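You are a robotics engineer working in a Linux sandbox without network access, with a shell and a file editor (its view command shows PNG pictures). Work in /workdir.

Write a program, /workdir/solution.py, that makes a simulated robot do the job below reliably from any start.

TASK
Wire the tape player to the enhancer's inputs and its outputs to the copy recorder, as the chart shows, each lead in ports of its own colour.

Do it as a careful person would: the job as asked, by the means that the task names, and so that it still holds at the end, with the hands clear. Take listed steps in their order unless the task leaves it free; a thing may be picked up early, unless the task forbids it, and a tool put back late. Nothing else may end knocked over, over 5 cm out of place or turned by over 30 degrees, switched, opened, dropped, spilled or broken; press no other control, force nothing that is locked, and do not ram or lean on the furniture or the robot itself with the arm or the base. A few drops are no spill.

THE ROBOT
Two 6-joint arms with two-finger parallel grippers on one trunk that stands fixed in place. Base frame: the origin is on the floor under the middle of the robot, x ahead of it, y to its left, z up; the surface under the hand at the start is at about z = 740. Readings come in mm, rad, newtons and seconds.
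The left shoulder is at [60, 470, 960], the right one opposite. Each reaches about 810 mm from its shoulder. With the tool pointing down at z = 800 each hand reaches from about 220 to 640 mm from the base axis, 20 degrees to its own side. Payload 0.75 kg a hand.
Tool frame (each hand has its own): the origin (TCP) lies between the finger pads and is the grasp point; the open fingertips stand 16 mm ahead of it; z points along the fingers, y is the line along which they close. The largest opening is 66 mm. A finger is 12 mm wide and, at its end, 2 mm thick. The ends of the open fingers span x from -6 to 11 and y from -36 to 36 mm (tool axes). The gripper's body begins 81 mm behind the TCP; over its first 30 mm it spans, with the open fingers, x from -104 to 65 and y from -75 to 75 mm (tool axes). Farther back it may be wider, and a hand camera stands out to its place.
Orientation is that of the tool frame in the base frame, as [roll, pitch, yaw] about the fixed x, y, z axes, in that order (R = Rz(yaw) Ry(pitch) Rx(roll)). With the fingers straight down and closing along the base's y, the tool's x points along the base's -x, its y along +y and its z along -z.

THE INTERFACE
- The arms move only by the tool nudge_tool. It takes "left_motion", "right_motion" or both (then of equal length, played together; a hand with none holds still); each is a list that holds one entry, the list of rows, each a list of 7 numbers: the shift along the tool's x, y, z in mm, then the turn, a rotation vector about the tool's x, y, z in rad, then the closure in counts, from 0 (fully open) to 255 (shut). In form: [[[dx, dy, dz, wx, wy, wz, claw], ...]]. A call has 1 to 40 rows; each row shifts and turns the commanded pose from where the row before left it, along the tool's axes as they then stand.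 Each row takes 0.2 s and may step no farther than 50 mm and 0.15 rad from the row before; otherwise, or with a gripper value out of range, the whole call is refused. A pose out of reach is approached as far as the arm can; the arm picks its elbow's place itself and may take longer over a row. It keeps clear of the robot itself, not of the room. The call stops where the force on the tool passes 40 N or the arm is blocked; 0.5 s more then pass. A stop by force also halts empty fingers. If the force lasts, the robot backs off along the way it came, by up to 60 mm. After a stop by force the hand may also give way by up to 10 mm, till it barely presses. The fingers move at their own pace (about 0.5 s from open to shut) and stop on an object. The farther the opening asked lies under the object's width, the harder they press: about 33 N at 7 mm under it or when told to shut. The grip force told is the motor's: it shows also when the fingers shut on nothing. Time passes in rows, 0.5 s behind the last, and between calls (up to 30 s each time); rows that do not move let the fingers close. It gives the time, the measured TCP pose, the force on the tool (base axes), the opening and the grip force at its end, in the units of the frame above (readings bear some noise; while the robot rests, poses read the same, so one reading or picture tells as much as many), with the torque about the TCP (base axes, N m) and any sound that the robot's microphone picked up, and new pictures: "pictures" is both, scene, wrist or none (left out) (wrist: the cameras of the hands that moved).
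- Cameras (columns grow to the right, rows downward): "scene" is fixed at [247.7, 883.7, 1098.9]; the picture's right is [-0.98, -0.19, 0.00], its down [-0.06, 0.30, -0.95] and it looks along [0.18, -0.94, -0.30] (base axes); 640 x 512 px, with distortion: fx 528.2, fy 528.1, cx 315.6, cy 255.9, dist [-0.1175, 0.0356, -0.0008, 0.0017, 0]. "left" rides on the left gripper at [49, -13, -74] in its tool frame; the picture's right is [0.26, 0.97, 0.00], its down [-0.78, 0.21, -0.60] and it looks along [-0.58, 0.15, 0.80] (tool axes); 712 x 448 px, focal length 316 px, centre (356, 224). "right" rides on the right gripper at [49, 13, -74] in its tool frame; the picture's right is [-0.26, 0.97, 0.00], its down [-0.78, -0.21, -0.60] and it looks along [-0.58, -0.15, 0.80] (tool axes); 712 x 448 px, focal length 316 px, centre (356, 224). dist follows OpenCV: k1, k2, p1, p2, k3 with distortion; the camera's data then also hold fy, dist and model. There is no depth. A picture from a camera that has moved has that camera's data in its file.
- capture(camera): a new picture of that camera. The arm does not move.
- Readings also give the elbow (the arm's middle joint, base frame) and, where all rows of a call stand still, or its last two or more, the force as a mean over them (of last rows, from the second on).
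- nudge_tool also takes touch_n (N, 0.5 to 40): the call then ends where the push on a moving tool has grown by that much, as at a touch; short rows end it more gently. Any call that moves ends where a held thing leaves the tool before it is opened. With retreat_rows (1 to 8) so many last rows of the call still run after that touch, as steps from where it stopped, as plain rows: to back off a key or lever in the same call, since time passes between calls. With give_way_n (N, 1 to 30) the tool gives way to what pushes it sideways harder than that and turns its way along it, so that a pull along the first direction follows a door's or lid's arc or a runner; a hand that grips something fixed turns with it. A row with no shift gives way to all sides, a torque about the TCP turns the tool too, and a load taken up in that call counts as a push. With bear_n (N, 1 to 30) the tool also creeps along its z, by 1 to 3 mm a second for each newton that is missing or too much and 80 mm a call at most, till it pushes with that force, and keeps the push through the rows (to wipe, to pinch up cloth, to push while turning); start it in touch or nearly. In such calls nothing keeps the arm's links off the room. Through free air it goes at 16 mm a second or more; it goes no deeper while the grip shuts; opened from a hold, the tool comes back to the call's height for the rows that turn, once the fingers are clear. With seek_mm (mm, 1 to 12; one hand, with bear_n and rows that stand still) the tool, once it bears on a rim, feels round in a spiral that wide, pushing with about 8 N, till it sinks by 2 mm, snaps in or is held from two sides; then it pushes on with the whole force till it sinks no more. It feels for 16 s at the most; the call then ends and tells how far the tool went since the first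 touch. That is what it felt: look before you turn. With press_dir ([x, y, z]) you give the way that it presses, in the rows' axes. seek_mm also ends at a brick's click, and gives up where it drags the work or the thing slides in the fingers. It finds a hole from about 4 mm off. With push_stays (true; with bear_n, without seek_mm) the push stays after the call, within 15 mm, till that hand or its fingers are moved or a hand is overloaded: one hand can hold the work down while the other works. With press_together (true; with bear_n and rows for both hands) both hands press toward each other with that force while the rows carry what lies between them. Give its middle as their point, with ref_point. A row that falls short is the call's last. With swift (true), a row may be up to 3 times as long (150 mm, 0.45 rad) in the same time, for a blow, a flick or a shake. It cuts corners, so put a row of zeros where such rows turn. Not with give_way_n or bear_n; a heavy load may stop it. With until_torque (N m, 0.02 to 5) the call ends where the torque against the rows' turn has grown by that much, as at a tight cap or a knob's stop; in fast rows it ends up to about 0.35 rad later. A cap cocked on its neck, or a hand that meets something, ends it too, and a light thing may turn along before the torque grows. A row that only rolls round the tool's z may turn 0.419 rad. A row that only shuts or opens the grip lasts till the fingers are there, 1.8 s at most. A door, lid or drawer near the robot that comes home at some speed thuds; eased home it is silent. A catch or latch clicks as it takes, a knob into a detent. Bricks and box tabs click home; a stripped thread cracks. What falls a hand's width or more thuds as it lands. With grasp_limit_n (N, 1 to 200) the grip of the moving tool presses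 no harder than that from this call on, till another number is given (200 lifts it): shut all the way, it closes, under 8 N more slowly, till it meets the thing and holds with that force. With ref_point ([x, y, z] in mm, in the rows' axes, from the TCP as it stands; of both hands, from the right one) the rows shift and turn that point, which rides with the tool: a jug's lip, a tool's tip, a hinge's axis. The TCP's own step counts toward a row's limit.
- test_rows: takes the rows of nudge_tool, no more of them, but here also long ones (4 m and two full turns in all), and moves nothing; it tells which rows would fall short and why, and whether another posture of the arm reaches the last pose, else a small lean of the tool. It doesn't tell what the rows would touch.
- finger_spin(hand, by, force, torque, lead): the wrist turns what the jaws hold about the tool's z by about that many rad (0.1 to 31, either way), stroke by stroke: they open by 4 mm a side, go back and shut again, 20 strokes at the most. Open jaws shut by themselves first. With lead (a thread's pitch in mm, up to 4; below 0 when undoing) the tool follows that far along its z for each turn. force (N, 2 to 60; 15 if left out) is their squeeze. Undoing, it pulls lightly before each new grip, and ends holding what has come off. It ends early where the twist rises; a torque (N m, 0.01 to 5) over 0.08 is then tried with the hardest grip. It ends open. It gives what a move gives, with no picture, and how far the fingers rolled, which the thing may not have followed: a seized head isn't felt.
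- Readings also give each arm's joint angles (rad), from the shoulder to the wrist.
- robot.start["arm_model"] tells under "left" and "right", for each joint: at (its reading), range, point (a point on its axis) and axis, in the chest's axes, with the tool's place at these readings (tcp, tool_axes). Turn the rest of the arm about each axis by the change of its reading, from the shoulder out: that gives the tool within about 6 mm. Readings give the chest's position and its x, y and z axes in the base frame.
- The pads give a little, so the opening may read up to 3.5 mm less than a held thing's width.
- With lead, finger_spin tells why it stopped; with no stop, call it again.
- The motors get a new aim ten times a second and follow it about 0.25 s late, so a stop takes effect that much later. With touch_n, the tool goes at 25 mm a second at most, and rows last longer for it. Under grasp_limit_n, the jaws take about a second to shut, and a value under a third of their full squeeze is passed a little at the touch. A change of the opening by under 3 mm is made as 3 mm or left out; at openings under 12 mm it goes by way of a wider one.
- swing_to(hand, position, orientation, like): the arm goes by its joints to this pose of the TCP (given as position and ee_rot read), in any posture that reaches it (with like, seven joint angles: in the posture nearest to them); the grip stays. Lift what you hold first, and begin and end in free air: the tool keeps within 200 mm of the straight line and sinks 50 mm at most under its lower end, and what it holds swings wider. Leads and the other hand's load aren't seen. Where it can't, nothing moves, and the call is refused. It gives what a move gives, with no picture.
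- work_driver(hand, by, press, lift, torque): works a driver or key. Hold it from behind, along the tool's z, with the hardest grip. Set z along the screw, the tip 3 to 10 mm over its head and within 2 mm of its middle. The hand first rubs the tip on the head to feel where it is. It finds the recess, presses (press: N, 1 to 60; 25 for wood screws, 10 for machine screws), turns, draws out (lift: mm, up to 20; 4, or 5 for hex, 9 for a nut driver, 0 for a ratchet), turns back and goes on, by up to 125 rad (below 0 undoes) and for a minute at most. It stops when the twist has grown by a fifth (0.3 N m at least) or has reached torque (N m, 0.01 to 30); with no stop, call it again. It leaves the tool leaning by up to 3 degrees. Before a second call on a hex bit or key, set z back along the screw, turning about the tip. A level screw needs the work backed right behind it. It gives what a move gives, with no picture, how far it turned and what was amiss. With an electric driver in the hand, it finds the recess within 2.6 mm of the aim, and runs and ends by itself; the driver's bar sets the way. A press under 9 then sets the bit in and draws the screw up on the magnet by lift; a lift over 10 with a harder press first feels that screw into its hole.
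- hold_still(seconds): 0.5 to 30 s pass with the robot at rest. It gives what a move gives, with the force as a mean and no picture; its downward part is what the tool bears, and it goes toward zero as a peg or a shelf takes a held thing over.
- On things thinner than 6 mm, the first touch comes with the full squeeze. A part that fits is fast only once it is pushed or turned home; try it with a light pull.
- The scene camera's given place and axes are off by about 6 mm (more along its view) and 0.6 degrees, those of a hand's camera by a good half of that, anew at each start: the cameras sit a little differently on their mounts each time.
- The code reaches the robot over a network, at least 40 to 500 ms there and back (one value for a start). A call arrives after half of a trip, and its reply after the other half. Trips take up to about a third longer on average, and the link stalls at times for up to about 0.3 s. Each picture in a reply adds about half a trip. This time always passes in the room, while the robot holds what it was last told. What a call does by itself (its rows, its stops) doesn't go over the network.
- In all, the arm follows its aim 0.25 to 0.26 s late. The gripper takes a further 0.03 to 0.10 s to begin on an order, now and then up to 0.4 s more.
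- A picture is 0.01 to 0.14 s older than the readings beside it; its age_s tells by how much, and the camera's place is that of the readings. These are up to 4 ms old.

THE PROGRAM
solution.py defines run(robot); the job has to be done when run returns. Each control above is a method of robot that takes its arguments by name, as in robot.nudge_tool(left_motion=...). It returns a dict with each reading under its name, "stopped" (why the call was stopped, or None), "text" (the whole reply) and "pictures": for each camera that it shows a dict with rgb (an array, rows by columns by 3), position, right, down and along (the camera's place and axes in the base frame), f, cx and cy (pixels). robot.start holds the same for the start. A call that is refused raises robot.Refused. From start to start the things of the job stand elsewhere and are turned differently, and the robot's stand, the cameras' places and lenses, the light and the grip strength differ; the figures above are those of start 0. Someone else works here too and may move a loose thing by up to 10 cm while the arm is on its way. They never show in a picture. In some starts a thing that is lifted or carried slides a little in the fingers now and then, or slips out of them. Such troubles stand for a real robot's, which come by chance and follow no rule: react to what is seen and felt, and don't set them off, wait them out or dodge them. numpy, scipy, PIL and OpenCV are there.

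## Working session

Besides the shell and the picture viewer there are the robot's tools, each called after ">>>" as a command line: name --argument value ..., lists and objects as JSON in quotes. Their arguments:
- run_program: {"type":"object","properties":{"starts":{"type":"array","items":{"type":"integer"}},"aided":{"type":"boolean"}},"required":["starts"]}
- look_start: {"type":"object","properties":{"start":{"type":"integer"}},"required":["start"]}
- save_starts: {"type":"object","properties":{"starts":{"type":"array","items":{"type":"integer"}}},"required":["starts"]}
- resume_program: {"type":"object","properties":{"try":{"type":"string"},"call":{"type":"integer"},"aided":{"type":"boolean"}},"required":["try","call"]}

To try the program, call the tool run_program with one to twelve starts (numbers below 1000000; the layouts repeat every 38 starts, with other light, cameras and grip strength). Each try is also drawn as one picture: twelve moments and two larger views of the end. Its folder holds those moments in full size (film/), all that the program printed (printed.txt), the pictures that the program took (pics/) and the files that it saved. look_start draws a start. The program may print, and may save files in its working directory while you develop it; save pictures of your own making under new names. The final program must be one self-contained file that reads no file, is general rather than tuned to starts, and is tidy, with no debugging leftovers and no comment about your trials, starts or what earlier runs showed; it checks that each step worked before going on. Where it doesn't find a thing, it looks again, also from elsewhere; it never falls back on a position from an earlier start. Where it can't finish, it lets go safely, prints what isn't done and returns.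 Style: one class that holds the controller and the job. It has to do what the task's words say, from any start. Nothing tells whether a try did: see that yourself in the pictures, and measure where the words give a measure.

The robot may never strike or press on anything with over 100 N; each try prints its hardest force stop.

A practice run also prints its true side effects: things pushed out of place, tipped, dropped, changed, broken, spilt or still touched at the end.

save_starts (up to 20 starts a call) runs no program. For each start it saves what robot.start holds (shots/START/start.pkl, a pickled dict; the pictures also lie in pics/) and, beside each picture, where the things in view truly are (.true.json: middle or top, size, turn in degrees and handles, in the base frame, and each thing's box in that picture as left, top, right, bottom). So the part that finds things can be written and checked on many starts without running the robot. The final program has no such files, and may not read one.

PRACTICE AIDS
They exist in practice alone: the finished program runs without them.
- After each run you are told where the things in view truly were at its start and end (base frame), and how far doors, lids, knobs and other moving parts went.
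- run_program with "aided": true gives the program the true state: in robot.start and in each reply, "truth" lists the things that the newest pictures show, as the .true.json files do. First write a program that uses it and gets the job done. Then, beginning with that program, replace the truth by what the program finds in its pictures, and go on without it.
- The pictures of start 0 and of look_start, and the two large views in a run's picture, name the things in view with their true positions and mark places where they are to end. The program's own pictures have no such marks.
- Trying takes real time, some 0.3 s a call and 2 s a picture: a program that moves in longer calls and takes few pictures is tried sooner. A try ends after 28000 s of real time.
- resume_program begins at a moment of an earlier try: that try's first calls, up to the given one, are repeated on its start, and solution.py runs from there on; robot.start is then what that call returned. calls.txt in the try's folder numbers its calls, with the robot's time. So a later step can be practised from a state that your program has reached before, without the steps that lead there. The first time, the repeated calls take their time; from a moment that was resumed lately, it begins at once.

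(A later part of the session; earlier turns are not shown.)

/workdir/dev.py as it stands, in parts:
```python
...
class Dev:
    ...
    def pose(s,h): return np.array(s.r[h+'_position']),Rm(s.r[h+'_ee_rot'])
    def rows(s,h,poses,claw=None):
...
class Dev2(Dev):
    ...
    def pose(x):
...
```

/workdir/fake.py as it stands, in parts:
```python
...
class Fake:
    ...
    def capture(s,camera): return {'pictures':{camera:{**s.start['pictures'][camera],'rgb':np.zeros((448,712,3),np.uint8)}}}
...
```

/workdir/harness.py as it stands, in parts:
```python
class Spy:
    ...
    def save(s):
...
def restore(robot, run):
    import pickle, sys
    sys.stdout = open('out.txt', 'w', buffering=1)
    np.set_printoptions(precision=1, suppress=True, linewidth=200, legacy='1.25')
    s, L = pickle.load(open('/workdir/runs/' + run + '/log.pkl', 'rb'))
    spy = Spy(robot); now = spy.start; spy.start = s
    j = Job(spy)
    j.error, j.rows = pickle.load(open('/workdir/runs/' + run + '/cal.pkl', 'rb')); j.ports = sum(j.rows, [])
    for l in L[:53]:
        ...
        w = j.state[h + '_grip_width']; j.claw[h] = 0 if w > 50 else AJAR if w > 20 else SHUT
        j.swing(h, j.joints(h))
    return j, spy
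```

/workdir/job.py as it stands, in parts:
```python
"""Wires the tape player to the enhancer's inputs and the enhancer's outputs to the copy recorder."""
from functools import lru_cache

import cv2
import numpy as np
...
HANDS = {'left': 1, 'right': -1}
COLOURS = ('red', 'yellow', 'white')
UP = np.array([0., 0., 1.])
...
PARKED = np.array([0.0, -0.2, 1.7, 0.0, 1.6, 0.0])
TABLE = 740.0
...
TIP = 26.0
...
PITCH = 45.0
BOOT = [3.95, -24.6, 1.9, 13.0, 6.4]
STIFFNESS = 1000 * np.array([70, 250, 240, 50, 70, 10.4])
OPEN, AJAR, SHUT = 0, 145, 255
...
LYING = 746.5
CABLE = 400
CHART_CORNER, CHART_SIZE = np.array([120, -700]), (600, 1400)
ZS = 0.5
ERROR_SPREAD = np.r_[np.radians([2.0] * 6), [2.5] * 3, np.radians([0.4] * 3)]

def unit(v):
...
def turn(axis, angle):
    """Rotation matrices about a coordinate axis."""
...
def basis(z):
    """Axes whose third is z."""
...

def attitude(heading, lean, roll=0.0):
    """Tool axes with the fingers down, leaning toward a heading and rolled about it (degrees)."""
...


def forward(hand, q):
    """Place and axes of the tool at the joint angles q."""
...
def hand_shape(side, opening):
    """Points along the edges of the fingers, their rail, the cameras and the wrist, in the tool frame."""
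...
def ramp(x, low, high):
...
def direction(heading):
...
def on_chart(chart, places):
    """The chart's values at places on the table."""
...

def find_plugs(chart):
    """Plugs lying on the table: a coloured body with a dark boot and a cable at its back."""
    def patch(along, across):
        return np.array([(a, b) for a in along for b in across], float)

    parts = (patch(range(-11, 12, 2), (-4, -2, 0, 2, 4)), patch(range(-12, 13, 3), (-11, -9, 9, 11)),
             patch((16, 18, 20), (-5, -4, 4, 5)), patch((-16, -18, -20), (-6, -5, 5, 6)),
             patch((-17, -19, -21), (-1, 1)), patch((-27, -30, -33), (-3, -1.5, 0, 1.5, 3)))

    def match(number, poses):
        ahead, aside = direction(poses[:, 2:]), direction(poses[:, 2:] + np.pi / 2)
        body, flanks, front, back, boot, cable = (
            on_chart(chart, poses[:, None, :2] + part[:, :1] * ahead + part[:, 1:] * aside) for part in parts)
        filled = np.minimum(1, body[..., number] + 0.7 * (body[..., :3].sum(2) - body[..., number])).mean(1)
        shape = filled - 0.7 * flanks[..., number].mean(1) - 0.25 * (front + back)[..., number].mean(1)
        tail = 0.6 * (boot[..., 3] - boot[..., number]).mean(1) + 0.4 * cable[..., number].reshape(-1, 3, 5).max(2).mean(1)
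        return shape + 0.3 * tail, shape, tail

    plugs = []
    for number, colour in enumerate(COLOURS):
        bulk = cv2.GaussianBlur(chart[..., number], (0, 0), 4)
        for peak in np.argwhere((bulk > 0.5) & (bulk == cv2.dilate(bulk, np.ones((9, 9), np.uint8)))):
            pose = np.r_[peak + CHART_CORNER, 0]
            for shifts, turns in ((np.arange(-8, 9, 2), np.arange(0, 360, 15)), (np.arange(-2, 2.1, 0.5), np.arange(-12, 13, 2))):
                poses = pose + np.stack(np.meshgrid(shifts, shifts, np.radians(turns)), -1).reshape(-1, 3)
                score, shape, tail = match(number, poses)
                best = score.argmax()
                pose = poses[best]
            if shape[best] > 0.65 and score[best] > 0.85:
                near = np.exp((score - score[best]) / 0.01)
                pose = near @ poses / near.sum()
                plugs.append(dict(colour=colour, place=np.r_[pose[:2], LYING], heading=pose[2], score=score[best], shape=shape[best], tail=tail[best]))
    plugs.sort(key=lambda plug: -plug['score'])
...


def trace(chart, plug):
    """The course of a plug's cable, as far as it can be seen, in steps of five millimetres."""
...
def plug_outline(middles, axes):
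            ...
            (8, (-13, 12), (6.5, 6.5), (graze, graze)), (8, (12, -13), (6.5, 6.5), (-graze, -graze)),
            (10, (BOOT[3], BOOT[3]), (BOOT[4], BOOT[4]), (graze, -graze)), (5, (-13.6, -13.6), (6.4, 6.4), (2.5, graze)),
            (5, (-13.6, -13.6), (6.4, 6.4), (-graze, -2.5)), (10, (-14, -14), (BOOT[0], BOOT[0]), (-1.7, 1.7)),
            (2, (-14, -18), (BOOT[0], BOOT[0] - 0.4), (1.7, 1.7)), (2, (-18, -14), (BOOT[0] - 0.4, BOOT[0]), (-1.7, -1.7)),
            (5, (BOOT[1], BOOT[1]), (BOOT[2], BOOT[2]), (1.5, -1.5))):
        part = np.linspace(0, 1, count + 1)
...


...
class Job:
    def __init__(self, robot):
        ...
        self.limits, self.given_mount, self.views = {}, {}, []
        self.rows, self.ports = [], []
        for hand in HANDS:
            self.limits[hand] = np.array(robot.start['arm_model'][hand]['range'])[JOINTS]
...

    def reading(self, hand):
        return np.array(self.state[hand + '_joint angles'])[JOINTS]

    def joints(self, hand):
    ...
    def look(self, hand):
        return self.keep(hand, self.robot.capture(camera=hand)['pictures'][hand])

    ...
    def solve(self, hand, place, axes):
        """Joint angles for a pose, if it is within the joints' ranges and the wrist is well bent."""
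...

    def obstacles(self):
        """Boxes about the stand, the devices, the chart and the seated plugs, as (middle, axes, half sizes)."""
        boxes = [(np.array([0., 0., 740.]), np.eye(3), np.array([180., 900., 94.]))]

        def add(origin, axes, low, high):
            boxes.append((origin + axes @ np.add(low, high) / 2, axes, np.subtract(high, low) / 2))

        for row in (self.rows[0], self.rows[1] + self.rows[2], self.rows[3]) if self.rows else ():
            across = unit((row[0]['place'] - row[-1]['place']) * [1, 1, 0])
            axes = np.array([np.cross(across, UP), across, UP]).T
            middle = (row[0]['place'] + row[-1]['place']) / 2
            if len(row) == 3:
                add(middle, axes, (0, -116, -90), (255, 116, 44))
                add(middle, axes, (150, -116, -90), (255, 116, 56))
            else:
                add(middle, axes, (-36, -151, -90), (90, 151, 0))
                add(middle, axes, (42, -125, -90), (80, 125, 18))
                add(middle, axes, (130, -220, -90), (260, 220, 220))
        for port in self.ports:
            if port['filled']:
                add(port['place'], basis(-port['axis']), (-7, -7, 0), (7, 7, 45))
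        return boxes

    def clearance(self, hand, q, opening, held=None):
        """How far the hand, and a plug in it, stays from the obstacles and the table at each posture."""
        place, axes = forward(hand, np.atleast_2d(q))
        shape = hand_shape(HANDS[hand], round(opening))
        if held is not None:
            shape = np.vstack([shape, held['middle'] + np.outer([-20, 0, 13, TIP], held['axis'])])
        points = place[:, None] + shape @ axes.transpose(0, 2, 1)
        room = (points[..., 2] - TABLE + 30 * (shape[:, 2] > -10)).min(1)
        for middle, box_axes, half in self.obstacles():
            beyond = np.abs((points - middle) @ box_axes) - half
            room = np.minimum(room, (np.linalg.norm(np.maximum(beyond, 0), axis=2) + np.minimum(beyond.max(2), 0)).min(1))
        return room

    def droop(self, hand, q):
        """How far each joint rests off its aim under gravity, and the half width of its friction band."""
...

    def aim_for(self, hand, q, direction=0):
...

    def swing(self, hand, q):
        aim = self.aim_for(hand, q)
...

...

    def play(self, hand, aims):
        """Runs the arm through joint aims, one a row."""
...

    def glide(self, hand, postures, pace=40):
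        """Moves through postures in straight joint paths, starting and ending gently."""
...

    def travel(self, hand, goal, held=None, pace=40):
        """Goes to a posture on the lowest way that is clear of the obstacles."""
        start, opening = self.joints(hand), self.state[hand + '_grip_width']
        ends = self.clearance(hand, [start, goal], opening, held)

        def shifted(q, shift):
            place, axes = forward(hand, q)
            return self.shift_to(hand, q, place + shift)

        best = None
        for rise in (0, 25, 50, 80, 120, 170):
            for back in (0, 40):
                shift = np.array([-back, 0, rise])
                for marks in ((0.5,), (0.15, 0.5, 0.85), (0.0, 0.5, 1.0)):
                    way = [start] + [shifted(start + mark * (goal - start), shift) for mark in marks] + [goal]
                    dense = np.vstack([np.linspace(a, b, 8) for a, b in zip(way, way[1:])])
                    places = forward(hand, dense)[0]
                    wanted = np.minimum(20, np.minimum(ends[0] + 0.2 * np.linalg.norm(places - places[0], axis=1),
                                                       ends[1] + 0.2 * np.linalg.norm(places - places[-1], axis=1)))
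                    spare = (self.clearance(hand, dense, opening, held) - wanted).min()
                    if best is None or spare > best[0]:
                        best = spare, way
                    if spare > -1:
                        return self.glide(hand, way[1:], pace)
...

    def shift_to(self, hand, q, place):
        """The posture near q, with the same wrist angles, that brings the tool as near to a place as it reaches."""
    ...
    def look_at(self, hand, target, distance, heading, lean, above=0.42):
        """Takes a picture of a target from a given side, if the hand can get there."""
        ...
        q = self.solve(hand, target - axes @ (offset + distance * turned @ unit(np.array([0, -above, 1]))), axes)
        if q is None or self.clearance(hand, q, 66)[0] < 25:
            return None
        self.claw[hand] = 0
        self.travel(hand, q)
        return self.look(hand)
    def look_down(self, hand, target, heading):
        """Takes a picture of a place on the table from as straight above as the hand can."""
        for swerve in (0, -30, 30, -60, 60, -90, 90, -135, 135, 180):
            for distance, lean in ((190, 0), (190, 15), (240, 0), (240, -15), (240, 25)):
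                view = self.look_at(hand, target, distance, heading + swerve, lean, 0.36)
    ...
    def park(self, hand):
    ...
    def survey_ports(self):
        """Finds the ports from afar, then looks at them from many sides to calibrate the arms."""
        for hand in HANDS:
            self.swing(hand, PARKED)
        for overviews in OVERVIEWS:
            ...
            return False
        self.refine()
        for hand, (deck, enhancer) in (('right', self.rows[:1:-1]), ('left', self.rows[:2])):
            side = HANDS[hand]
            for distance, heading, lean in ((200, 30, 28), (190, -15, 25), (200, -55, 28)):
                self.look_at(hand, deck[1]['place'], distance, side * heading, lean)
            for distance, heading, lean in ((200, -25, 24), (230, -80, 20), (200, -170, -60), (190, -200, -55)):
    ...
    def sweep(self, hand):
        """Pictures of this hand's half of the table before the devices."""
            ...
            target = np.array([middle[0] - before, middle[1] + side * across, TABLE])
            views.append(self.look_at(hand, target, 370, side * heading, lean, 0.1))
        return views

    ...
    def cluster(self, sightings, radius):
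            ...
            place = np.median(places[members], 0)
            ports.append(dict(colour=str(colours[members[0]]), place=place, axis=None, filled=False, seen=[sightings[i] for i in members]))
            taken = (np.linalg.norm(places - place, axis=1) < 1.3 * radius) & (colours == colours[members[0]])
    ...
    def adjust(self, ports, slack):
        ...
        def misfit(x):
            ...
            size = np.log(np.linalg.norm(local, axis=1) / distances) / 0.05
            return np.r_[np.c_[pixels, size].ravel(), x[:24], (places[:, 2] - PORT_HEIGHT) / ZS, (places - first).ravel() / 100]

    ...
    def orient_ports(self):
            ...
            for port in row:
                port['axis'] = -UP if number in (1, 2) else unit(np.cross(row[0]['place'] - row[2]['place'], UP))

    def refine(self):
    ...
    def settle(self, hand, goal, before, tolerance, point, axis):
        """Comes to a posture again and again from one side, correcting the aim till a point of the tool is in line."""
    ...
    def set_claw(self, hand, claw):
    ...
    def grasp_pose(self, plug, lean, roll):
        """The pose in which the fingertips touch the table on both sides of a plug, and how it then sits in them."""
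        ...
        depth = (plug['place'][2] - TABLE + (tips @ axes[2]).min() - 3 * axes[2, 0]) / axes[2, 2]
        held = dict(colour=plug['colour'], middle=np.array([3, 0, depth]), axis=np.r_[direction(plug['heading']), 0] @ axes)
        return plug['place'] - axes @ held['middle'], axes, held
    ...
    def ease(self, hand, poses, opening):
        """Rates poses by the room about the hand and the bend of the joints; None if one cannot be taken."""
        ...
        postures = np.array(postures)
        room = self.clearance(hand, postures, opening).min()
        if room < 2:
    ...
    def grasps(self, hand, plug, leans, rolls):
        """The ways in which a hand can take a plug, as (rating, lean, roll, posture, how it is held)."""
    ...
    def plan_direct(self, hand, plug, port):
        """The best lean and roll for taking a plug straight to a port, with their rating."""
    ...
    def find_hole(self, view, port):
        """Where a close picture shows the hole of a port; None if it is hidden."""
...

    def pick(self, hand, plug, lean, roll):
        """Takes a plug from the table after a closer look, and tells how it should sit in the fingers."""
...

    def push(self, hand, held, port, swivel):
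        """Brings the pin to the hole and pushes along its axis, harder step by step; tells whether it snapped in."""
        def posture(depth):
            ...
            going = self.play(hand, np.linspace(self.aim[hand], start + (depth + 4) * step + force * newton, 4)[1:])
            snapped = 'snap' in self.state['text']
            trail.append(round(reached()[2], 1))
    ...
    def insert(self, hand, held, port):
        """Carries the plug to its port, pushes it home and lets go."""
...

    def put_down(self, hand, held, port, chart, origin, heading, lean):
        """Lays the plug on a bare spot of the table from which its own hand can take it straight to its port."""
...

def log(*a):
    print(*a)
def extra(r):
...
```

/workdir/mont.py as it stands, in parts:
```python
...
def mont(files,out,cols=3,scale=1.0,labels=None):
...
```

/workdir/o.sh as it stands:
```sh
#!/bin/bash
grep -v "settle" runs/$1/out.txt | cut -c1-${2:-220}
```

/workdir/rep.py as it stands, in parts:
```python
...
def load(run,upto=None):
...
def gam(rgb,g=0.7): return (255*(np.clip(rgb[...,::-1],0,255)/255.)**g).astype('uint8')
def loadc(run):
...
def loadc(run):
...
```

```bash
cd /workdir && python3 - <<'E'
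s=open('job.py').read()
def rep(a,b,n=1):
    global s
    assert s.count(a)>=1,a
    assert n!=1 or s.count(a)==1,(a,s.count(a))
    s=s.replace(a,b)
rep("BOOT = [3.95, -24.6, 1.9, 13.0, 6.4]\n","")
rep("ZS = 0.5\n","")
rep("PORT_HEIGHT) / ZS","PORT_HEIGHT) / 0.5")
rep("""            (10, (BOOT[3], BOOT[3]), (BOOT[4], BOOT[4]), (graze, -graze)), (5, (-13.6, -13.6), (6.4, 6.4), (2.5, graze)),
            (5, (-13.6, -13.6), (6.4, 6.4), (-graze, -2.5)), (10, (-14, -14), (BOOT[0], BOOT[0]), (-1.7, 1.7)),
            (2, (-14, -18), (BOOT[0], BOOT[0] - 0.4), (1.7, 1.7)), (2, (-18, -14), (BOOT[0] - 0.4, BOOT[0]), (-1.7, -1.7)),
            (5, (BOOT[1], BOOT[1]), (BOOT[2], BOOT[2]), (1.5, -1.5))):""",
"""            (10, (13, 13), (6.4, 6.4), (graze, -graze)), (5, (-13.6, -13.6), (6.4, 6.4), (2.5, graze)),
            (5, (-13.6, -13.6), (6.4, 6.4), (-graze, -2.5)), (10, (-14, -14), (3.95, 3.95), (-1.7, 1.7)),
            (2, (-14, -18), (3.95, 3.55), (1.7, 1.7)), (2, (-18, -14), (3.55, 3.95), (-1.7, -1.7)),
            (5, (-24.6, -24.6), (1.9, 1.9), (1.5, -1.5))):""")
rep('''def find_plugs(chart):
    """Plugs lying on the table: a coloured body with a dark boot and a cable at its back."""
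    def patch(along, across):
        return np.array([(a, b) for a in along for b in across], float)

''','''def patch(along, across):
    return np.array([(a, b) for a in along for b in across], float)


def around(chart, thing, part):
    """The chart's values on a patch that is laid out along and across a plug or a piece of cable."""
    return on_chart(chart, thing['place'][:2] + part @ turn(2, -thing['heading'])[:2, :2])


def crowding(chart, thing):
    """How much of the room that the fingers need about a plug or a piece of cable is taken by other leads."""
    number, own = COLOURS.index(thing['colour']), 5 if thing['behind'] else 10
    part = patch(range(-8, 9), range(-15, 16))
    tints = ramp(around(chart, thing, part)[:, :3], 0.4, 0.8)
    tints[np.abs(part[:, 1]) < own, number] = 0
    return tints.max(1).mean()


def find_plugs(chart, doubt=0.0):
    """Plugs lying on the table: a coloured body with a dark boot and a cable at its back."""
''')
rep("return shape + 0.3 * tail, shape, tail","return shape + 0.3 * tail, shape")
rep("score, shape, tail = match","score, shape = match")
rep("if shape[best] > 0.65 and score[best] > 0.85:","if shape[best] > 0.65 - doubt and score[best] > 0.85 - doubt:")
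rep("heading=pose[2], score=score[best], shape=shape[best], tail=tail[best]))","heading=pose[2], behind=0, score=score[best]))")
rep("""        self.rows, self.ports = [], []
        for hand""","""        self.rows, self.ports, self.laid = [], [], []
        self.unchecked = set()
        for hand""")
rep('''    def reading(self, hand):''','''    def order(self, control, **arguments):
        """Gives the robot an order and listens for a plug coming out of its port."""
        reply = getattr(self.robot, control)(**arguments)
        if extra(reply) not in ([], ['taken'], ['heard: snap']):
            log('    !', extra(reply))
        if 'pop' in str(reply.get('heard')):
            self.unchecked.update(HANDS)
        return reply

    def reading(self, hand):''')
rep("self.robot.capture(camera=hand)","self.order('capture', camera=hand)")
a=s.index("    def obstacles(self):"); b=s.index("    def droop(")
s=s[:a]+'''    def obstacles(self):
        """Boxes about the stand, the devices, the chart and the seated plugs."""
        boxes = [box(np.zeros(3), np.eye(3), (-180, -900, 640), (180, 900, 834))]
        for row in (self.rows[0], self.rows[1] + self.rows[2], self.rows[3]) if self.rows else ():
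            if len(row) == 3:
                spans = ((0, -116, -90), (255, 116, 44)), ((150, -116, -90), (255, 116, 56))
            else:
                spans = ((-36, -151, -90), (90, 151, 0)), ((42, -125, -90), (80, 125, 18)), ((130, -220, -90), (260, 220, 220))
            boxes += [box(*row_frame(row), *span) for span in spans]
        return boxes + [box(port['place'], basis(-port['axis']), (-7, -7, 0), (7, 7, 45)) for port in self.ports if port['filled']]

    def loops(self):
        """Boxes about the room in which the cables of the seated plugs hang."""
        boxes = []
        for row in self.rows:
            for port in row:
                if port['filled']:
                    outward = HANDS[port['hand']]
                    span = ((-35, 30 * outward - 50, 0), (25, 30 * outward + 50, 95)) if port['axis'][2] else ((-90, -30, -50), (0, 30, 5))
                    boxes.append(box(port['place'], row_frame(row)[1], *span))
        return boxes

    def clearance(self, hand, q, opening, boxes, held=None):
        """How far the hand, and a plug in it, stays from the boxes and the table at each posture."""
        place, axes = forward(hand, np.atleast_2d(q))
        shape = hand_shape(HANDS[hand], round(opening))
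        if held is not None:
            shape = np.vstack([shape, held['middle'] + np.outer([-20, 0, 13, TIP], held['axis'])])
        points = place[:, None] + shape @ axes.transpose(0, 2, 1)
        room = (points[..., 2] - TABLE + 30 * (shape[:, 2] > -10)).min(1)
        for middle, box_axes, half in boxes:
            beyond = np.abs((points - middle) @ box_axes) - half
            room = np.minimum(room, (np.linalg.norm(np.maximum(beyond, 0), axis=2) + np.minimum(beyond.max(2), 0)).min(1))
        return room

'''+s[b:]
rep('''def attitude(''','''def box(origin, axes, low, high):
    """A box as its middle, its axes and its half sizes."""
    return origin + axes @ np.add(low, high) / 2, axes, np.subtract(high, low) / 2


def row_frame(row):
    """The middle of a row of ports, and axes that point into its device, to the left and up."""
    across = unit((row[0]['place'] - row[-1]['place']) * [1, 1, 0])
    return (row[0]['place'] + row[-1]['place']) / 2, np.array([np.cross(across, UP), across, UP]).T


def attitude(''')
a=s.index("    def swing("); b=s.index("    def play(")
s=s[:a]+'''    def swing(self, hand, aim):
        place, axes = forward(hand, aim)
        self.state = self.order('swing_to', hand=hand, position=place.tolist(), like=np.insert(aim, 2, 0).tolist(),
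                                orientation=Rotation.from_matrix(axes).as_euler('xyz').tolist())
        self.aim[hand] = aim

    def nudge(self, hand, rows):
        """Runs rows and tells whether they ran to their end."""
        self.state = self.order('nudge_tool', **{hand + '_motion': [rows]})
        if 'commanded pose is now the measured one' in self.state['text']:
            self.aim[hand] = self.reading(hand)
            return False
        if self.state['stopped']:
            self.swing(hand, self.aim_for(hand, self.joints(hand)))
            return False
        return True

'''+s[b:]
rep("self.swing(hand, PARKED)","self.swing(hand, self.aim_for(hand, PARKED))")
a=s.index("    def travel("); b=s.index("    def shift_to(")
s=s[:a]+'''    def travel(self, hand, goal, held=None, pace=40):
        """Goes to a posture on the lowest way that is clear of the obstacles and, if it can be, of the cables."""
        def spare(boxes, dense, most):
            room, places = self.clearance(hand, dense, opening, boxes, held), forward(hand, dense)[0]
            wanted = np.min([room[end] + 0.2 * np.linalg.norm(places - places[end], axis=1) for end in (0, -1)], 0)
            return min(0, 1 + (room - np.minimum(wanted, most)).min())

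        if goal is None:
            return False
        start, opening = self.joints(hand), self.state[hand + '_grip_width']
        best = None
        for rise, back, marks in product((0, 25, 50, 80, 120, 170), (0, 40), ((0.5,), (0.15, 0.5, 0.85), (0.0, 0.5, 1.0))):
            stops = [start + mark * (goal - start) for mark in marks]
            way = [start] + [self.shift_to(hand, q, forward(hand, q)[0] + [-back, 0, rise]) for q in stops] + [goal]
            dense = np.vstack([np.linspace(a, b, 8) for a, b in zip(way, way[1:])])
            rating = spare(self.obstacles(), dense, 20) + 0.15 * spare(self.loops(), dense, 0) - rise / 60
            if best is None or rating > best[0]:
                best = rating, way
            if best[0] >= -rise / 60:
                break
        return self.glide(hand, best[1][1:], pace)

'''+s[b:]
rep("from functools import lru_cache\n","from functools import lru_cache\nfrom itertools import product\n")
rep("""        if q is None or self.clearance(hand, q, 66)[0] < 25:
            return None
        self.claw[hand] = 0
""","""        if q is None or self.clearance(hand, q, 66, self.obstacles()) < 25 or self.clearance(hand, q, 66, self.loops()) < 0:
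            return None
        self.claw[hand] = OPEN
""")
rep("for distance, lean in ((190, 0), (190, 15), (240, 0), (240, -15), (240, 25)):","for distance, lean in ((190, 0), (190, 15), (240, 0), (240, -15), (240, 25), (290, 0)):")
rep("""                port['axis'] = -UP if""","""                port['hand'] = 'left' if number < 2 else 'right'
                port['axis'] = -UP if""")
rep("axis=None, filled=False, seen","axis=None, filled=False, tries=0, seen")
rep("room = self.clearance(hand, postures, opening).min()","room = self.clearance(hand, postures, opening, self.obstacles()).min()")
rep("""            views.append(self.look_at(hand, target, 370, side * heading, lean, 0.1))
        return views""","""            views.append(self.look_at(hand, target, 370, side * heading, lean, 0.1))
        return [view for view in views if view]""")
rep("""            self.refine()
            self.sweep(hand)
            if hand == 'right':
                self.park(hand)
""","""            self.refine()
            self.sweep(hand)
            self.park(hand)
""")
rep("held = dict(colour=plug['colour'], middle","held = dict(colour=plug['colour'], behind=plug['behind'], middle")
a=s.index("    def pick("); b=s.index("    def push(")
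s=s[:a]+'''    def closer_look(self, hand, thing):
        """Finds a plug or a piece of cable again in a picture from close by; None if it is no longer there."""
        chart = self.chart([self.look_down(hand, thing['place'], np.degrees(thing['heading']))])
        if thing['behind']:
            steps = np.arange(-12, 13)
            tint = around(chart, thing, patch(range(-6, 7, 2), steps))[:, COLOURS.index(thing['colour'])].reshape(-1, len(steps))
            ridge = np.convolve(tint.mean(0), np.ones(3) / 3, 'same') - np.abs(steps) / 100
            log(' near cable', len(self.views), steps[ridge.argmax()], ridge.max())
            aside = steps[ridge.argmax()] * np.r_[direction(thing['heading'] + np.pi / 2), 0]
            return dict(thing, place=thing['place'] + aside) if ridge.max() > 0.3 else None
        near = [plug for plug in find_plugs(chart, 0.15) if plug['colour'] == thing['colour']
                and np.linalg.norm(plug['place'] - thing['place']) < 20 and np.cos(plug['heading'] - thing['heading']) > 0.8]
        log(' near', len(self.views), [(p['place'] - thing['place'], round(np.degrees(p['heading'] - thing['heading'])), round(float(p['score']), 2), round(float(crowding(chart, p)), 3)) for p in near])
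        return near[0] if near else None

    def pick(self, hand, thing, lean, roll):
        """Takes a plug or a piece of cable from the table, and tells how it should sit in the fingers."""
        thing = self.closer_look(hand, thing)
        if thing is None:
            return None
        place, axes, held = self.grasp_pose(thing, lean, roll)
        low, over, high, top = postures = [self.solve(hand, place + rise * UP, axes) for rise in (-3, 18, 38, 60)]
        if any(q is None for q in postures):
            return None
        self.claw[hand] = AJAR
        if not (self.travel(hand, top) and self.settle(hand, over, high, 1.2, held['middle'], UP)):
            return None
        sink = (low - over) / 21
        self.play(hand, self.aim[hand] + np.outer([0.4, 0.7, 0.9, 1], sink * (forward(hand, self.joints(hand))[0][2] - place[2] + 3)))
        miss = forward(hand, self.joints(hand))[0] - place
        before = self.state[hand + '_contact_force']
        self.play(hand, [self.aim[hand] - sink * np.clip(miss[2] + 3, 0, 7)])
        log('  down', miss, before, forward(hand, self.joints(hand))[0] - place, self.state[hand + '_contact_force'])
        width = self.set_claw(hand, SHUT)
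        log('  shut', forward(hand, self.joints(hand))[0] - place, self.state[hand + '_contact_force'], 'width', width)
        if not (0.7 < width < 6 if thing['behind'] else 8.5 < width < 14):
            self.set_claw(hand, AJAR)
        self.glide(hand, [top], 20)
        return held if self.claw[hand] == SHUT else None

'''+s[b:]
rep("snapped = 'snap' in self.state['text']","snapped = 'snap' in str(self.state.get('heard'))")
a=s.index("    def put_down("); b=s.index("def log(*a)")
s=s[:a]+'''    def hemmed_in(self, places):
        """How deep places lie in the strips before the devices, where cables will come to hang."""
        depths = []
        for row, width, depth in ((self.rows[0], 110, 100), (self.rows[0], 150, 45), (self.rows[1] + self.rows[2], 180, 105),
                                  (self.rows[3], 150, 45), (self.rows[3], 110, 100)):
            middle, axes = row_frame(row)
            local = (places[..., :2] - middle[:2]) @ axes[:2, :2]
            depths.append(np.minimum(local[..., 0] + depth, width - np.abs(local[..., 1])))
        return np.max(depths, 0)

    def spots(self, chart, plug, port):
        """Places and headings for laying a plug down within its cable's reach, the barest and nearest first."""
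        side = HANDS[port['hand']]
        deck = self.rows[0 if side > 0 else 3][1]['place']
        tints = chart[..., :3].max(2)
        cv2.circle(tints, np.int32(plug['place'][:2] - CHART_CORNER)[::-1].tolist(), 20, 0, -1)
        bare = cv2.distanceTransform(np.uint8((tints < 0.3) & (chart[..., 4] > 0)), cv2.DIST_L2, 3)
        places = np.stack(np.meshgrid(np.arange(max(255, deck[0] - 235), deck[0] - 60, 15),
                                      deck[1] + side * np.arange(-320, 171, 15)), -1).reshape(-1, 2)
        costs = (np.linalg.norm(places - plug['place'][:2], axis=1) / 60 - np.minimum(on_chart(bare, places), 35) / 8
                 + np.maximum(self.hemmed_in(places) + 25, 0) / 8)
        for other in self.ports:
            if other['filled'] and (other['hand'], other['colour']) == (port['hand'], port['colour']):
                costs += np.maximum(np.linalg.norm(places - other['place'][:2], axis=1) - 0.85 * CABLE, 0)
        natural = np.radians(90 * side * (-1 if port['axis'][2] else 1))
        choices = [(cost + abs(swerve) - np.cos(natural + swerve - plug['heading']), *place, natural + swerve)
                   for swerve in np.radians([0, -30, 30, -60, 60]) for cost, place in zip(costs, places)]
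        return [dict(colour=plug['colour'], place=np.array([x, y, LYING]), heading=heading, behind=0)
                for _, x, y, heading in sorted(choices)[:300]]

    def put_down(self, hand, held, lean, spots, port):
        """Lays a plug down on the first of the spots from which it can be taken straight to its port."""
        best = None
        for spot in spots:
            taken = spot['place'] - np.r_[held['behind'] * direction(spot['heading']), 4.5 * (held['behind'] > 0)]
            place, axes, _ = self.grasp_pose(dict(spot, place=taken), lean, 0)
            poses = [(place + rise * UP, axes) for rise in (5, 50)]
            if self.ease(hand, poses, 29):
                plan = self.plan_direct(port['hand'], spot, port)
                rating = plan[0] - abs(plan[2]) if plan else 0
                if best is None or rating > best[0] + 0.5:
                    best = rating, spot, [self.solve(hand, *pose) for pose in poses]
                if rating > 15:
                    break
        log(' spot', best and (best[0], best[1]['place'], np.degrees(best[1]['heading'])))
        if best:
            self.laid.append(best[1]['place'])
            low, high = best[2]
            self.travel(hand, high, held, 25)
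            self.glide(hand, [low], 12)
            self.set_claw(hand, AJAR)
            self.glide(hand, [high], 20)

    def check_ports(self, hand):
        """Looks whether the ports on this hand's side that were filled still are: an empty one shows its hole."""
        self.unchecked.discard(hand)
        side = HANDS[hand]
        for row in self.rows:
            filled = [port for port in row if port['filled'] and port['hand'] == hand]
            for heading, lean in ((25, 25), (-15, 25), (-55, 25)) if filled else ():
                view = (self.look_at(hand, row[1]['place'], 220, side * heading, lean, 0.5)
                        or self.look_at(hand, row[1]['place'], 270, side * heading, lean, 0.5))
                for port in filled if view else ():
                    hole = self.find_hole(view, port)
                    log('  check', len(self.views), self.rows.index(row) if 0 else '', port['colour'], None if hole is None else np.linalg.norm(hole - port['place']))
                    if hole is not None and np.linalg.norm(hole - port['place']) < 3:
                        port['filled'] = False

    def loose_plugs(self, hand, views, doubt):
        """A chart of this hand's side, and the plugs lying there, each with the course of its cable."""
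        chart = self.chart(views)
        divide = row_frame(self.rows[1] + self.rows[2])[0][1]
        plugs = find_plugs(chart, doubt)
        for plug in plugs:
            cable = plug['cable'] = trace(chart, plug)
            onward = unit(cable[-1] - plug['place'][:2])
            middle = cable[36] if len(cable) > 36 else cable[-1] + 3.5 * (36 - len(cable)) * onward
            plug['side'] = HANDS[hand] * (middle[1] - divide)
            plug['outer'] = HANDS[hand] * (plug['place'][1] - middle[1]) > 0
        plugs = [plug for plug in plugs if len(plug['cable']) > 3]
        log('plugs', len(self.views), ' '.join('%s(%d,%d,%d;%d,%d;%.2f)' % (p['colour'][0], *p['place'][:2], np.degrees(p['heading']), len(p['cable']), p['side'], crowding(chart, p)) for p in plugs))
        return chart, plugs

    def allot(self, hand, plugs):
        """Pairs the open ports on this hand's side with the plugs of the leads that belong there."""
        pairs = []
        for colour in COLOURS:
            ports = [port for port in self.ports if port['colour'] == colour and not port['filled']]
            alone = all(port['hand'] == hand for port in ports) and not self.unchecked
            ports = sorted((port for port in ports if port['hand'] == hand), key=lambda port: abs(port['axis'][2]))
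            own = sorted((plug for plug in plugs if plug['colour'] == colour and (alone or plug['side'] > -20)),
                         key=lambda plug: -plug['side'])[:len(ports)]
            own.sort(key=lambda plug: -HANDS[hand] * plug['place'][1])
            pairs += zip(own, ports[1:] if len(own) == 1 < len(ports) and not own[0]['outer'] else ports)
        return pairs

    def plan_shift(self, hand, chart, plug, by_cable):
        """The best way to take a plug, or else its cable, just to lay it elsewhere: (rating, thing, lean, roll)."""
        things, cable = [plug], plug['cable']
        for step in range(3, min(len(cable) - 2, 26), 2):
            toward = cable[step - 2] - cable[step + 2]
            things.append(dict(colour=plug['colour'], place=np.r_[cable[step], TABLE + 2], behind=23 + 5 * step,
                               heading=np.arctan2(toward[1], toward[0])))
        plans = []
        for thing in things:
            cost = 60 * crowding(chart, thing) + (4 + thing['behind'] / 40 if thing['behind'] else 8 * by_cable)
            leans, rolls = ((0, -15, 15), (0, -10, 10)) if thing['behind'] else (range(-20, 41, 10), range(-28, 29, 7))
            plans += [(rating - cost - abs(lean - 15 * (not thing['behind'])) / 30, thing, lean, roll)
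                      for rating, lean, roll, _, _ in self.grasps(hand, thing, leans, rolls)]
        return max(plans, key=lambda plan: plan[0], default=None)

    def next_step(self, hand, chart, pairs, due):
        """The best thing to do next: clear a plug from before the devices, seat one, or lay one so that it can be seated."""
        steps = []
        hemmed = [plug for plug, _ in pairs if self.hemmed_in(plug['place']) > 0
                  and all(np.linalg.norm(plug['place'] - place) > 30 for place in self.laid)]
        for plug, port in pairs:
            urgent, ready = any(plug is other for other in hemmed), any(port is other for other in due)
            plan, crowded = None, crowding(chart, plug)
            if ready and not (urgent and len(hemmed) > 1) and (crowded < 0.03 or port['tries'] > 1):
                plan = self.plan_direct(hand, plug, port)
            direct = plan is not None and plan[0] > 10
            if direct:
                plan = (plan[0] - 60 * crowded, plug, *plan[1:])
            elif urgent or ready:
                plan = self.plan_shift(hand, chart, plug, port['tries'] % 3 == 2)
            if plan:
                steps.append((plan[0] + 30 * urgent - 12 * port['tries'], *plan[1:], plug, port, direct))
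        return max(steps, key=lambda step: step[0])[1:] if steps else None

    def search(self, hand):
        """Closer pictures of this hand's half of the table."""
        side, middle = HANDS[hand], row_frame(self.rows[1] + self.rows[2])[0]
        places = [(90, across) for across in (-60, 90, 240, 390)] + [(220, across) for across in (420, 200, -20)]
        return [self.look_down(hand, np.array([middle[0] - before, middle[1] + side * across, TABLE]), 0) for before, across in places]

    def wire(self, hand):
        """Fills the deck's ports on this hand's side and then the enhancer's, from the outside in."""
        deck, enhancer = self.rows[:2] if hand == 'left' else (self.rows[3], self.rows[2][::-1])
        for _ in range(24):
            if hand in self.unchecked:
                self.check_ports(hand)
            deck_open, enhancer_open = ([port for port in row if not port['filled'] and port['tries'] < 8] for row in (deck, enhancer))
            if not deck_open + enhancer_open:
                return
            chart, plugs = self.loose_plugs(hand, self.sweep(hand), 0)
            step = self.next_step(hand, chart, self.allot(hand, plugs), deck_open or enhancer_open[:1])
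            if step is None:
                chart, plugs = self.loose_plugs(hand, self.search(hand), 0.15)
                pairs = self.allot(hand, plugs)
                step = (self.next_step(hand, chart, pairs, deck_open or enhancer_open[:1])
                        or self.next_step(hand, chart, pairs, enhancer_open))
            if step is None:
                log('no plan')
                return
            thing, lean, roll, plug, port, direct = step
            log('plan', port['colour'], 'enh' if port['axis'][2] else 'deck', plug['place'], 'behind', thing['behind'], lean, roll, 'direct' if direct else 'shift')
            port['tries'] += 1
            held = self.pick(hand, thing, lean, roll)
            if held and direct and self.insert(hand, held, port):
                if len(deck_open + enhancer_open) == 1:
                    self.unchecked.add(hand)
            elif held and self.state[hand + '_grip_width'] > 0.7:
                self.put_down(hand, held, lean, self.spots(chart, plug, port) + [plug], port)
                port['tries'] -= 0 if direct else 0.6

    def run(self):
        if self.survey_ports():
            log('surveyed', len(self.views), self.ports[1]['place'], self.ports[5]['place'], self.ports[10]['place'], np.abs(self.fit[:, :2]).mean())
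            for hand in 2 * list(HANDS):
                if hand in self.unchecked or not all(port['filled'] for port in self.ports if port['hand'] == hand):
                    self.wire(hand)
                    self.park(hand)
        log('filled', [int(port['filled']) for port in self.ports])


'''+s[b:]
open('job.py','w').write(s)
E
sed -i 's/j.swing(h, j.joints(h))/j.swing(h, j.aim_for(h, j.joints(h)))/' harness.py
python3 - <<'E'
import sys; sys.path.insert(0,'/workdir')
import os; os.chdir('/workdir')
from rep import *
import time
for run in ('022_start45','022_start47','022_start51'):
    j=loadc('runs/'+run); j.orient_ports()
    for p in j.ports: p['filled']=False; p['tries']=0
    for hand in HANDS:
        V=[v for v in j.views[:29] if v['hand']==hand][-3:]
        t=time.time(); ch,pl=j.loose_plugs(hand,V,0); pairs=j.allot(hand,pl)
        print([(p['colour'][0],p['place'][:2].round(),'e' if o['axis'][2] else 'd',int(j.hemmed_in(p['place']))) for p,o in pairs])
        deck=j.rows[0 if hand=='left' else 3]
        st=j.next_step(hand,ch,pairs,deck); print(st[0]['place'],st[0]['behind'],st[1:3],st[5],time.time()-t)
        sp=j.spots(ch,st[3],st[4]); print([(s['place'][:2],np.degrees(s['heading'])) for s in sp[:2]])
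E
```

```text
plugs 106 w(372,-25,266;80,173;0.00) r(398,441,67;79,312;0.00) y(286,-2,255;81,200;0.00) y(360,334,76;81,212;0.00) r(276,119,246;80,309;0.00) w(274,-87,89;78,-211;0.00) r(453,-31,93;43,-153;0.00) w(260,-433,267;80,-225;0.00) y(434,-459,271;35,-274;0.00) y(444,-114,95;44,-235;0.07) w(396,321,82;81,207;0.08) r(460,-382,272;29,-184;0.00)
[('r', array([399., 441.]), 'd', -47), ('r', array([276., 119.]), 'e', -123), ('y', array([361., 335.]), 'd', -17), ('y', array([287.,  -3.]), 'e', -125), ('w', array([396., 322.]), 'd', 16), ('w', array([372., -25.]), 'e', -51)]
[396.2  321.69 746.5 ] 0 (20, 0) False 5.190568447113037
[(array([315.  , 322.02]), np.float64(90.0)), (array([315.  , 337.02]), np.float64(90.0))]
plugs 106 w(261,-427,268;79,227;0.00) w(373,-20,266;81,-174;0.00) r(460,-377,269;80,170;0.00) w(275,-82,89;79,211;0.00) y(287,1,254;81,-196;0.00) r(453,-27,90;81,152;0.00) y(444,-109,89;81,232;0.00) y(435,-454,265;32,275;0.00) y(362,345,78;81,-212;0.01) r(401,454,70;81,-326;0.00) r(277,124,243;79,-315;0.03)
[('r', array([ 461., -378.]), 'd', 66), ('r', array([453., -27.]), 'e', 29), ('y', array([ 435., -455.]), 'd', 3), ('y', array([ 444., -110.]), 'e', 24), ('w', array([ 262., -428.]), 'd', -134), ('w', array([275., -83.]), 'e', -145)]
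[ 435.08 -454.62  746.5 ] 0 (-20, 0) False 5.751249074935913
[(array([ 393.29, -491.1 ]), np.float64(-90.0)), (array([ 393.29, -506.1 ]), np.float64(-90.0))]
plugs 116 w(450,-49,262;81,203;0.00) w(504,293,78;81,232;0.00) y(393,266,92;81,216;0.00) y(511,-63,295;81,171;0.00) r(317,186,83;77,116;0.00) r(386,-400,268;81,-151;0.00) r(392,-65,98;81,-126;0.00) w(320,-152,98;80,-217;0.00) y(435,-480,268;81,-234;0.00) y(459,-130,88;81,-190;0.00) w(351,-503,275;81,-234;0.00) r(288,-158,262;79,109;0.00)
[('r', array([318., 186.]), 'd', -126), ('r', array([ 289., -158.]), 'e', -149), ('y', array([393., 267.]), 'd', -51), ('y', array([512., -64.]), 'e', 37), ('w', array([505., 293.]), 'd', 22), ('w', array([451., -49.]), 'e', -23)]
[511.57 -63.94 746.5 ] 0 (40, 0) False 6.1557371616363525
[(array([414.95,  -9.59]), np.float64(-90.0)), (array([414.95,   5.41]), np.float64(-90.0))]
plugs 116 w(356,-491,275;80,230;0.00) y(461,-125,85;81,191;0.00) r(391,-392,263;81,144;0.00) y(440,-470,265;81,224;0.00) r(393,-62,95;81,128;0.00) w(321,-145,94;80,220;0.00) w(452,-45,261;81,-205;0.00) y(512,-60,294;81,-176;0.00) r(318,190,91;81,-114;0.00) w(504,297,82;81,-231;0.00) y(393,270,91;81,-216;0.00) r(287,-150,253;81,-105;0.00)
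[('r', array([ 391., -392.]), 'd', -40), ('r', array([394., -63.]), 'e', -80), ('y', array([ 440., -470.]), 'd', 2), ('y', array([ 462., -126.]), 'e', -11), ('w', array([ 356., -491.]), 'd', -82), ('w', array([ 322., -146.]), 'e', -146)]
[ 440.01 -470.34  746.5 ] 0 (40, 0) True 5.993158340454102
[(array([ 402.44, -470.36]), np.float64(-90.0)), (array([ 402.44, -455.36]), np.float64(-90.0))]
plugs 103 w(348,9,274;81,244;0.00) y(304,-53,272;81,188;0.00) r(253,-21,269;79,227;0.00) y(291,290,89;81,215;0.00) r(252,323,89;79,236;0.00) w(327,354,91;81,286;0.00) w(225,-188,93;80,-266;0.00) r(241,-114,103;81,-187;0.00) r(279,-454,270;81,-202;0.00) y(349,-142,90;81,-216;0.00) y(326,-487,269;81,-256;0.00) w(253,-530,274;81,-280;0.00)
[('r', array([253., 323.]), 'd', -86), ('r', array([254., -21.]), 'e', -102), ('y', array([291., 291.]), 'd', -48), ('y', array([305., -53.]), 'e', -50), ('w', array([327., 354.]), 'd', -32), ('w', array([348.,   9.]), 'e', -10)]
[327.31 354.16 746.5 ] 0 (40, 0) True 5.659496784210205
[(array([285.  , 373.09]), np.float64(90.0)), (array([285.  , 358.09]), np.float64(90.0))]
plugs 103 w(227,-184,92;79,268;0.00) w(255,-523,276;80,279;0.00) y(351,-139,86;81,221;0.00) r(282,-448,265;81,203;0.00) r(242,-112,98;81,194;0.00) y(329,-483,266;81,255;0.00) y(305,-51,271;81,-188;0.00) w(349,11,271;81,-248;0.00) r(254,-19,263;78,-220;0.00) r(251,325,89;81,-233;0.00) w(325,356,93;81,-284;0.00) y(290,294,90;81,-214;0.00)
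[('r', array([ 282., -449.]), 'd', -46), ('r', array([ 243., -113.]), 'e', -108), ('y', array([ 329., -483.]), 'd', 3), ('y', array([ 351., -140.]), 'e', 1), ('w', array([ 255., -523.]), 'd', -67), ('w', array([ 228., -185.]), 'e', -119)]
[ 329.35 -483.32  746.5 ] 0 (30, 0) False 5.734190225601196
[(array([ 300.  , -534.73]), np.float64(-90.0)), (array([ 330.  , -549.73]), np.float64(-90.0))]
```

```bash
cd /workdir && cat > e_pinch.py <<'E'

def run(robot):
    j, spy = restore(robot, '022_start45')
    global log
    log=lambda *a: print(len(spy.log),*a)
    j.orient_ports()
    for p in j.ports: p['filled']=False; p['tries']=0
    try:
        for hand in ('left','right'):
            for k in (1,5,3) if hand=='left' else (1,0,2):
                chart, plugs = j.loose_plugs(hand, j.sweep(hand), 0)
                plug, port = j.allot(hand, plugs)[k]
                _, thing, lean, roll = j.plan_shift(hand, chart, plug, 3)
                log('plan', plug['place'], thing['behind'], lean, roll)
                held = j.pick(hand, thing, lean, roll)
                j.look(hand)
                log('width', j.state[hand+'_grip_width'], len(j.views))
                if held: j.put_down(hand, held, lean, j.spots(chart, plug, port) + [plug], port)
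            chart, plugs = j.loose_plugs(hand, j.sweep(hand), 0)
            j.park(hand)
    except Exception:
        import traceback, sys; traceback.print_exc(file=sys.stdout)
    spy.save()
E
cat job.py harness.py e_pinch.py > solution.py; sed -n 50,56p runs/022_start45/calls.txt
```

```text
50 101.0 s nudge_tool
51 101.4 s capture
52 106.3 s nudge_tool
53 106.7 s capture
54 109.0 s nudge_tool
55 109.5 s capture
56 112.1 s nudge_tool
```

>>> resume_program --try "022_start45" --call 53

```text
start 45: the program ran to its end; ended at 398 s after 141 calls; force stops 0; side effects: none; picture: runs/023_start45/film.png
truly, at the start (base frame, mm): red lead middle [341.0, 278.0, 747.0]; red plug middle [392.0, 445.0, 746.0], turned 144.0 degrees; red plug middle [269.0, 119.0, 747.0], turned -156.0 degrees; yellow lead middle [325.0, 168.0, 742.0]; yellow plug middle [354.0, 338.0, 746.0], turned 77.0 degrees; yellow plug middle [281.0, -2.0, 746.0], turned 157.0 degrees; white lead middle [386.0, 151.0, 742.0]; white plug middle [389.0, 324.0, 746.0], turned 145.0 degrees; white plug middle [366.0, -23.0, 746.0], turned 167.0 degrees; white lead middle [270.0, -257.0, 742.0]; white plug middle [269.0, -82.0, 746.0], turned 9.0 degrees; white plug middle [257.0, -430.0, 746.0], turned 10.0 degrees; red lead middle [458.0, -201.0, 743.0]; red plug middle [447.0, -25.0, 746.0], turned 12.0 degrees; red plug middle [457.0, -378.0, 747.0], turned -134.0 degrees; yellow lead middle [442.0, -283.0, 743.0]
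truly, at the end (base frame, mm): red lead middle [319.0, 343.0, 746.0]; red plug middle [415.0, 480.0, 747.0], turned 140.0 degrees; red plug middle [205.0, 217.0, 747.0], turned -30.0 degrees; yellow lead middle [326.0, 156.0, 743.0]; yellow plug middle [354.0, 338.0, 747.0], turned 153.0 degrees; yellow plug middle [310.0, -26.0, 747.0], turned 163.0 degrees; white lead middle [355.0, 154.0, 742.0]; white plug middle [389.0, 324.0, 747.0], turned 152.0 degrees; white plug middle [344.0, -19.0, 747.0], turned -173.0 degrees; white lead middle [270.0, -257.0, 742.0]; white plug middle [269.0, -82.0, 746.0], turned 9.0 degrees; red lead middle [406.0, -218.0, 744.0]; red plug middle [390.0, -53.0, 747.0], turned -165.0 degrees; yellow lead middle [426.0, -293.0, 743.0]; yellow plug middle [449.0, -106.0, 747.0], turned 163.0 degrees; yellow plug middle [376.0, -475.0, 747.0], turned -16.0 degrees
```

```bash
cd /workdir && ./o.sh 023_start45 200; python3 - <<'E'
from rep import *
s,L=pickle.load(open('runs/023_start45/log.pkl','rb'))
ims=[gam(L[i+1]['r']['pictures'][h]['rgb']) for i,l in enumerate(L[:-1]) for h in L[i+1]['r']['pictures'] if l['r'].get(h+'_grip_width',66)<40]
mont(ims,'v/a.png',3,0.6)
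E
```

```text
8 plugs 29 w(372,-26,267;80,171;0.00) r(399,441,68;79,313;0.00) y(286,-4,256;81,198;0.00) y(361,334,75;81,214;0.00) r(275,118,247;79,310;0.00) w(274,-88,90;80,-210;0.00) r(452,-32,93;44,-153;0.00) w(2
8 plan [275.6 118.1 746.5] 98 0 0
10  near cable 30 1 0.9810178581873575
16   down [-1.4 -0.5 -0.5] [-1.2, 1.0, 13.6] [-1.2 -0.8  0.2] [-0.5, -0.6, 8.6]
17   shut [-1.1  0.6 -0.5] [-1.8, 0.6, 4.3] width 2.0
19 width 1.8 31
19  spot (15.990553187878643, array([270. , 187. , 746.5]), -90.0)
29 plugs 34 w(372,-24,267;81,173;0.00) w(396,321,84;81,208;0.00) r(422,477,50;80,367;0.00) y(287,-2,256;81,200;0.00) r(212,215,241;80,379;0.00) r(453,-30,92;43,-151;0.00) w(261,-430,268;80,-224;0.00) 
29 plan [372.7 -24.9 746.5] 38 0 0
31  near cable 35 2 0.7647146789232888
39   down [ 0.3  0.1 -0.6] [0.6, -0.4, 8.1] [ 0.3  0.1 -0.6] [-0.4, 0.2, 5.0]
40   shut [ 0.7  0.8 -0.6] [-2.9, 1.5, 4.0] width 2.2
42 width 2.2 36
42  spot (15.626591268515263, array([345. , -23. , 746.5]), -90.0)
52 plugs 39 w(397,320,78;81,202;0.00) r(422,477,51;80,366;0.00) w(351,-22,279;81,185;0.00) y(288,-3,256;81,199;0.00) r(212,215,240;80,381;0.00) w(262,-434,268;80,-228;0.00) y(361,334,77;81,214;0.22) w
52 plan [288.3  -3.8 746.5] 38 0 0
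54  near cable 40 0 0.9745977520942688
59   down [-0.4  0.4 -0.5] [-1.0, 2.1, 7.9] [-0.4  0.4 -0.5] [-2.2, 0.0, 5.2]
60   shut [-0.9  0.7 -0.5] [-2.9, 5.4, 3.3] width 2.0
62 width 2.0 41
62  spot (15.529124663040486, array([315. , -53. , 746.5]), -90.0)
72 plugs 44 w(395,321,79;81,203;0.00) r(422,476,51;79,366;0.00) w(349,-21,279;81,186;0.00) y(315,-28,267;81,175;0.00) r(212,215,242;79,378;0.00) w(260,-432,268;80,-226;0.00) r(452,-31,92;43,-151;0.00)
79 plugs 47 w(261,-427,268;79,226;0.00) w(348,-16,280;81,-187;0.00) w(274,-81,92;79,211;0.00) y(315,-23,268;81,-177;0.00) r(461,-378,269;26,182;0.00) y(444,-109,87;81,232;0.00) r(452,-27,89;81,150;0.0
79 plan [452.6 -27.2 746.5] 148 0 0
81  near cable 48 0 0.9767542878786722
86   down [-0.7 -0.4  0.5] [-0.9, -0.1, 9.8] [-0.  -1.2  0.5] [-1.9, -0.7, 6.5]
87   shut [-1.  -0.1  0.5] [-1.0, -0.4, 2.8] width 1.8
89 width 1.8 49
89  spot (15.721587028081707, array([393.3, -41.1, 746.5]), 90.0)
99 plugs 52 w(261,-426,268;79,224;0.00) w(348,-16,280;81,-186;0.00) w(274,-82,90;78,212;0.00) r(394,-56,98;80,171;0.00) r(460,-377,269;26,179;0.00) y(315,-23,267;81,-180;0.00) y(457,-102,85;81,228;0.0
99 plan [ 460.7 -377.6  746.5] 58 15 10
101  near cable 53 1 0.9767555300394692
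106   down [-0.9 -0.5  0.2] [-5.6, -0.4, 15.7] [-1.6 -0.9 -0.1] [-4.8, -0.3, 13.5]
107   shut [-1.8 -1.2 -1.4] [-0.6, 0.6, 3.0] width 2.8
109 width 2.4 54
109  spot (16.069408919800257, array([ 363.3, -371.1,  746.5]), -90.0)
119 plugs 57 w(261,-427,268;79,225;0.00) w(274,-81,91;79,211;0.00) w(348,-15,280;81,-187;0.00) r(395,-53,105;81,175;0.00) y(455,-103,87;81,228;0.00) r(348,-365,238;81,197;0.00) y(315,-22,268;81,-180;0
119 plan [ 435.  -454.9  746.5] 68 15 0
121  near cable 58 -1 0.9899549786249795
126   down [-1.2 -0.3 -0.6] [-6.7, 0.0, 13.6] [-1.2 -0.3 -0.6] [-5.9, 0.5, 8.9]
127   shut [ 0.7 -0.  -0.1] [1.0, 0.9, 4.3] width 2.2
129 width 2.2 59
129  spot (15.96363638976283, array([ 393.3, -491.1,  746.5]), -90.0)
139 plugs 62 w(262,-427,268;79,226;0.00) y(381,-473,254;81,288;0.00) w(274,-82,90;79,213;0.00) r(395,-54,105;80,178;0.00) w(348,-15,280;81,-187;0.00) r(349,-365,239;81,197;0.00) y(315,-22,268;81,-178;
```

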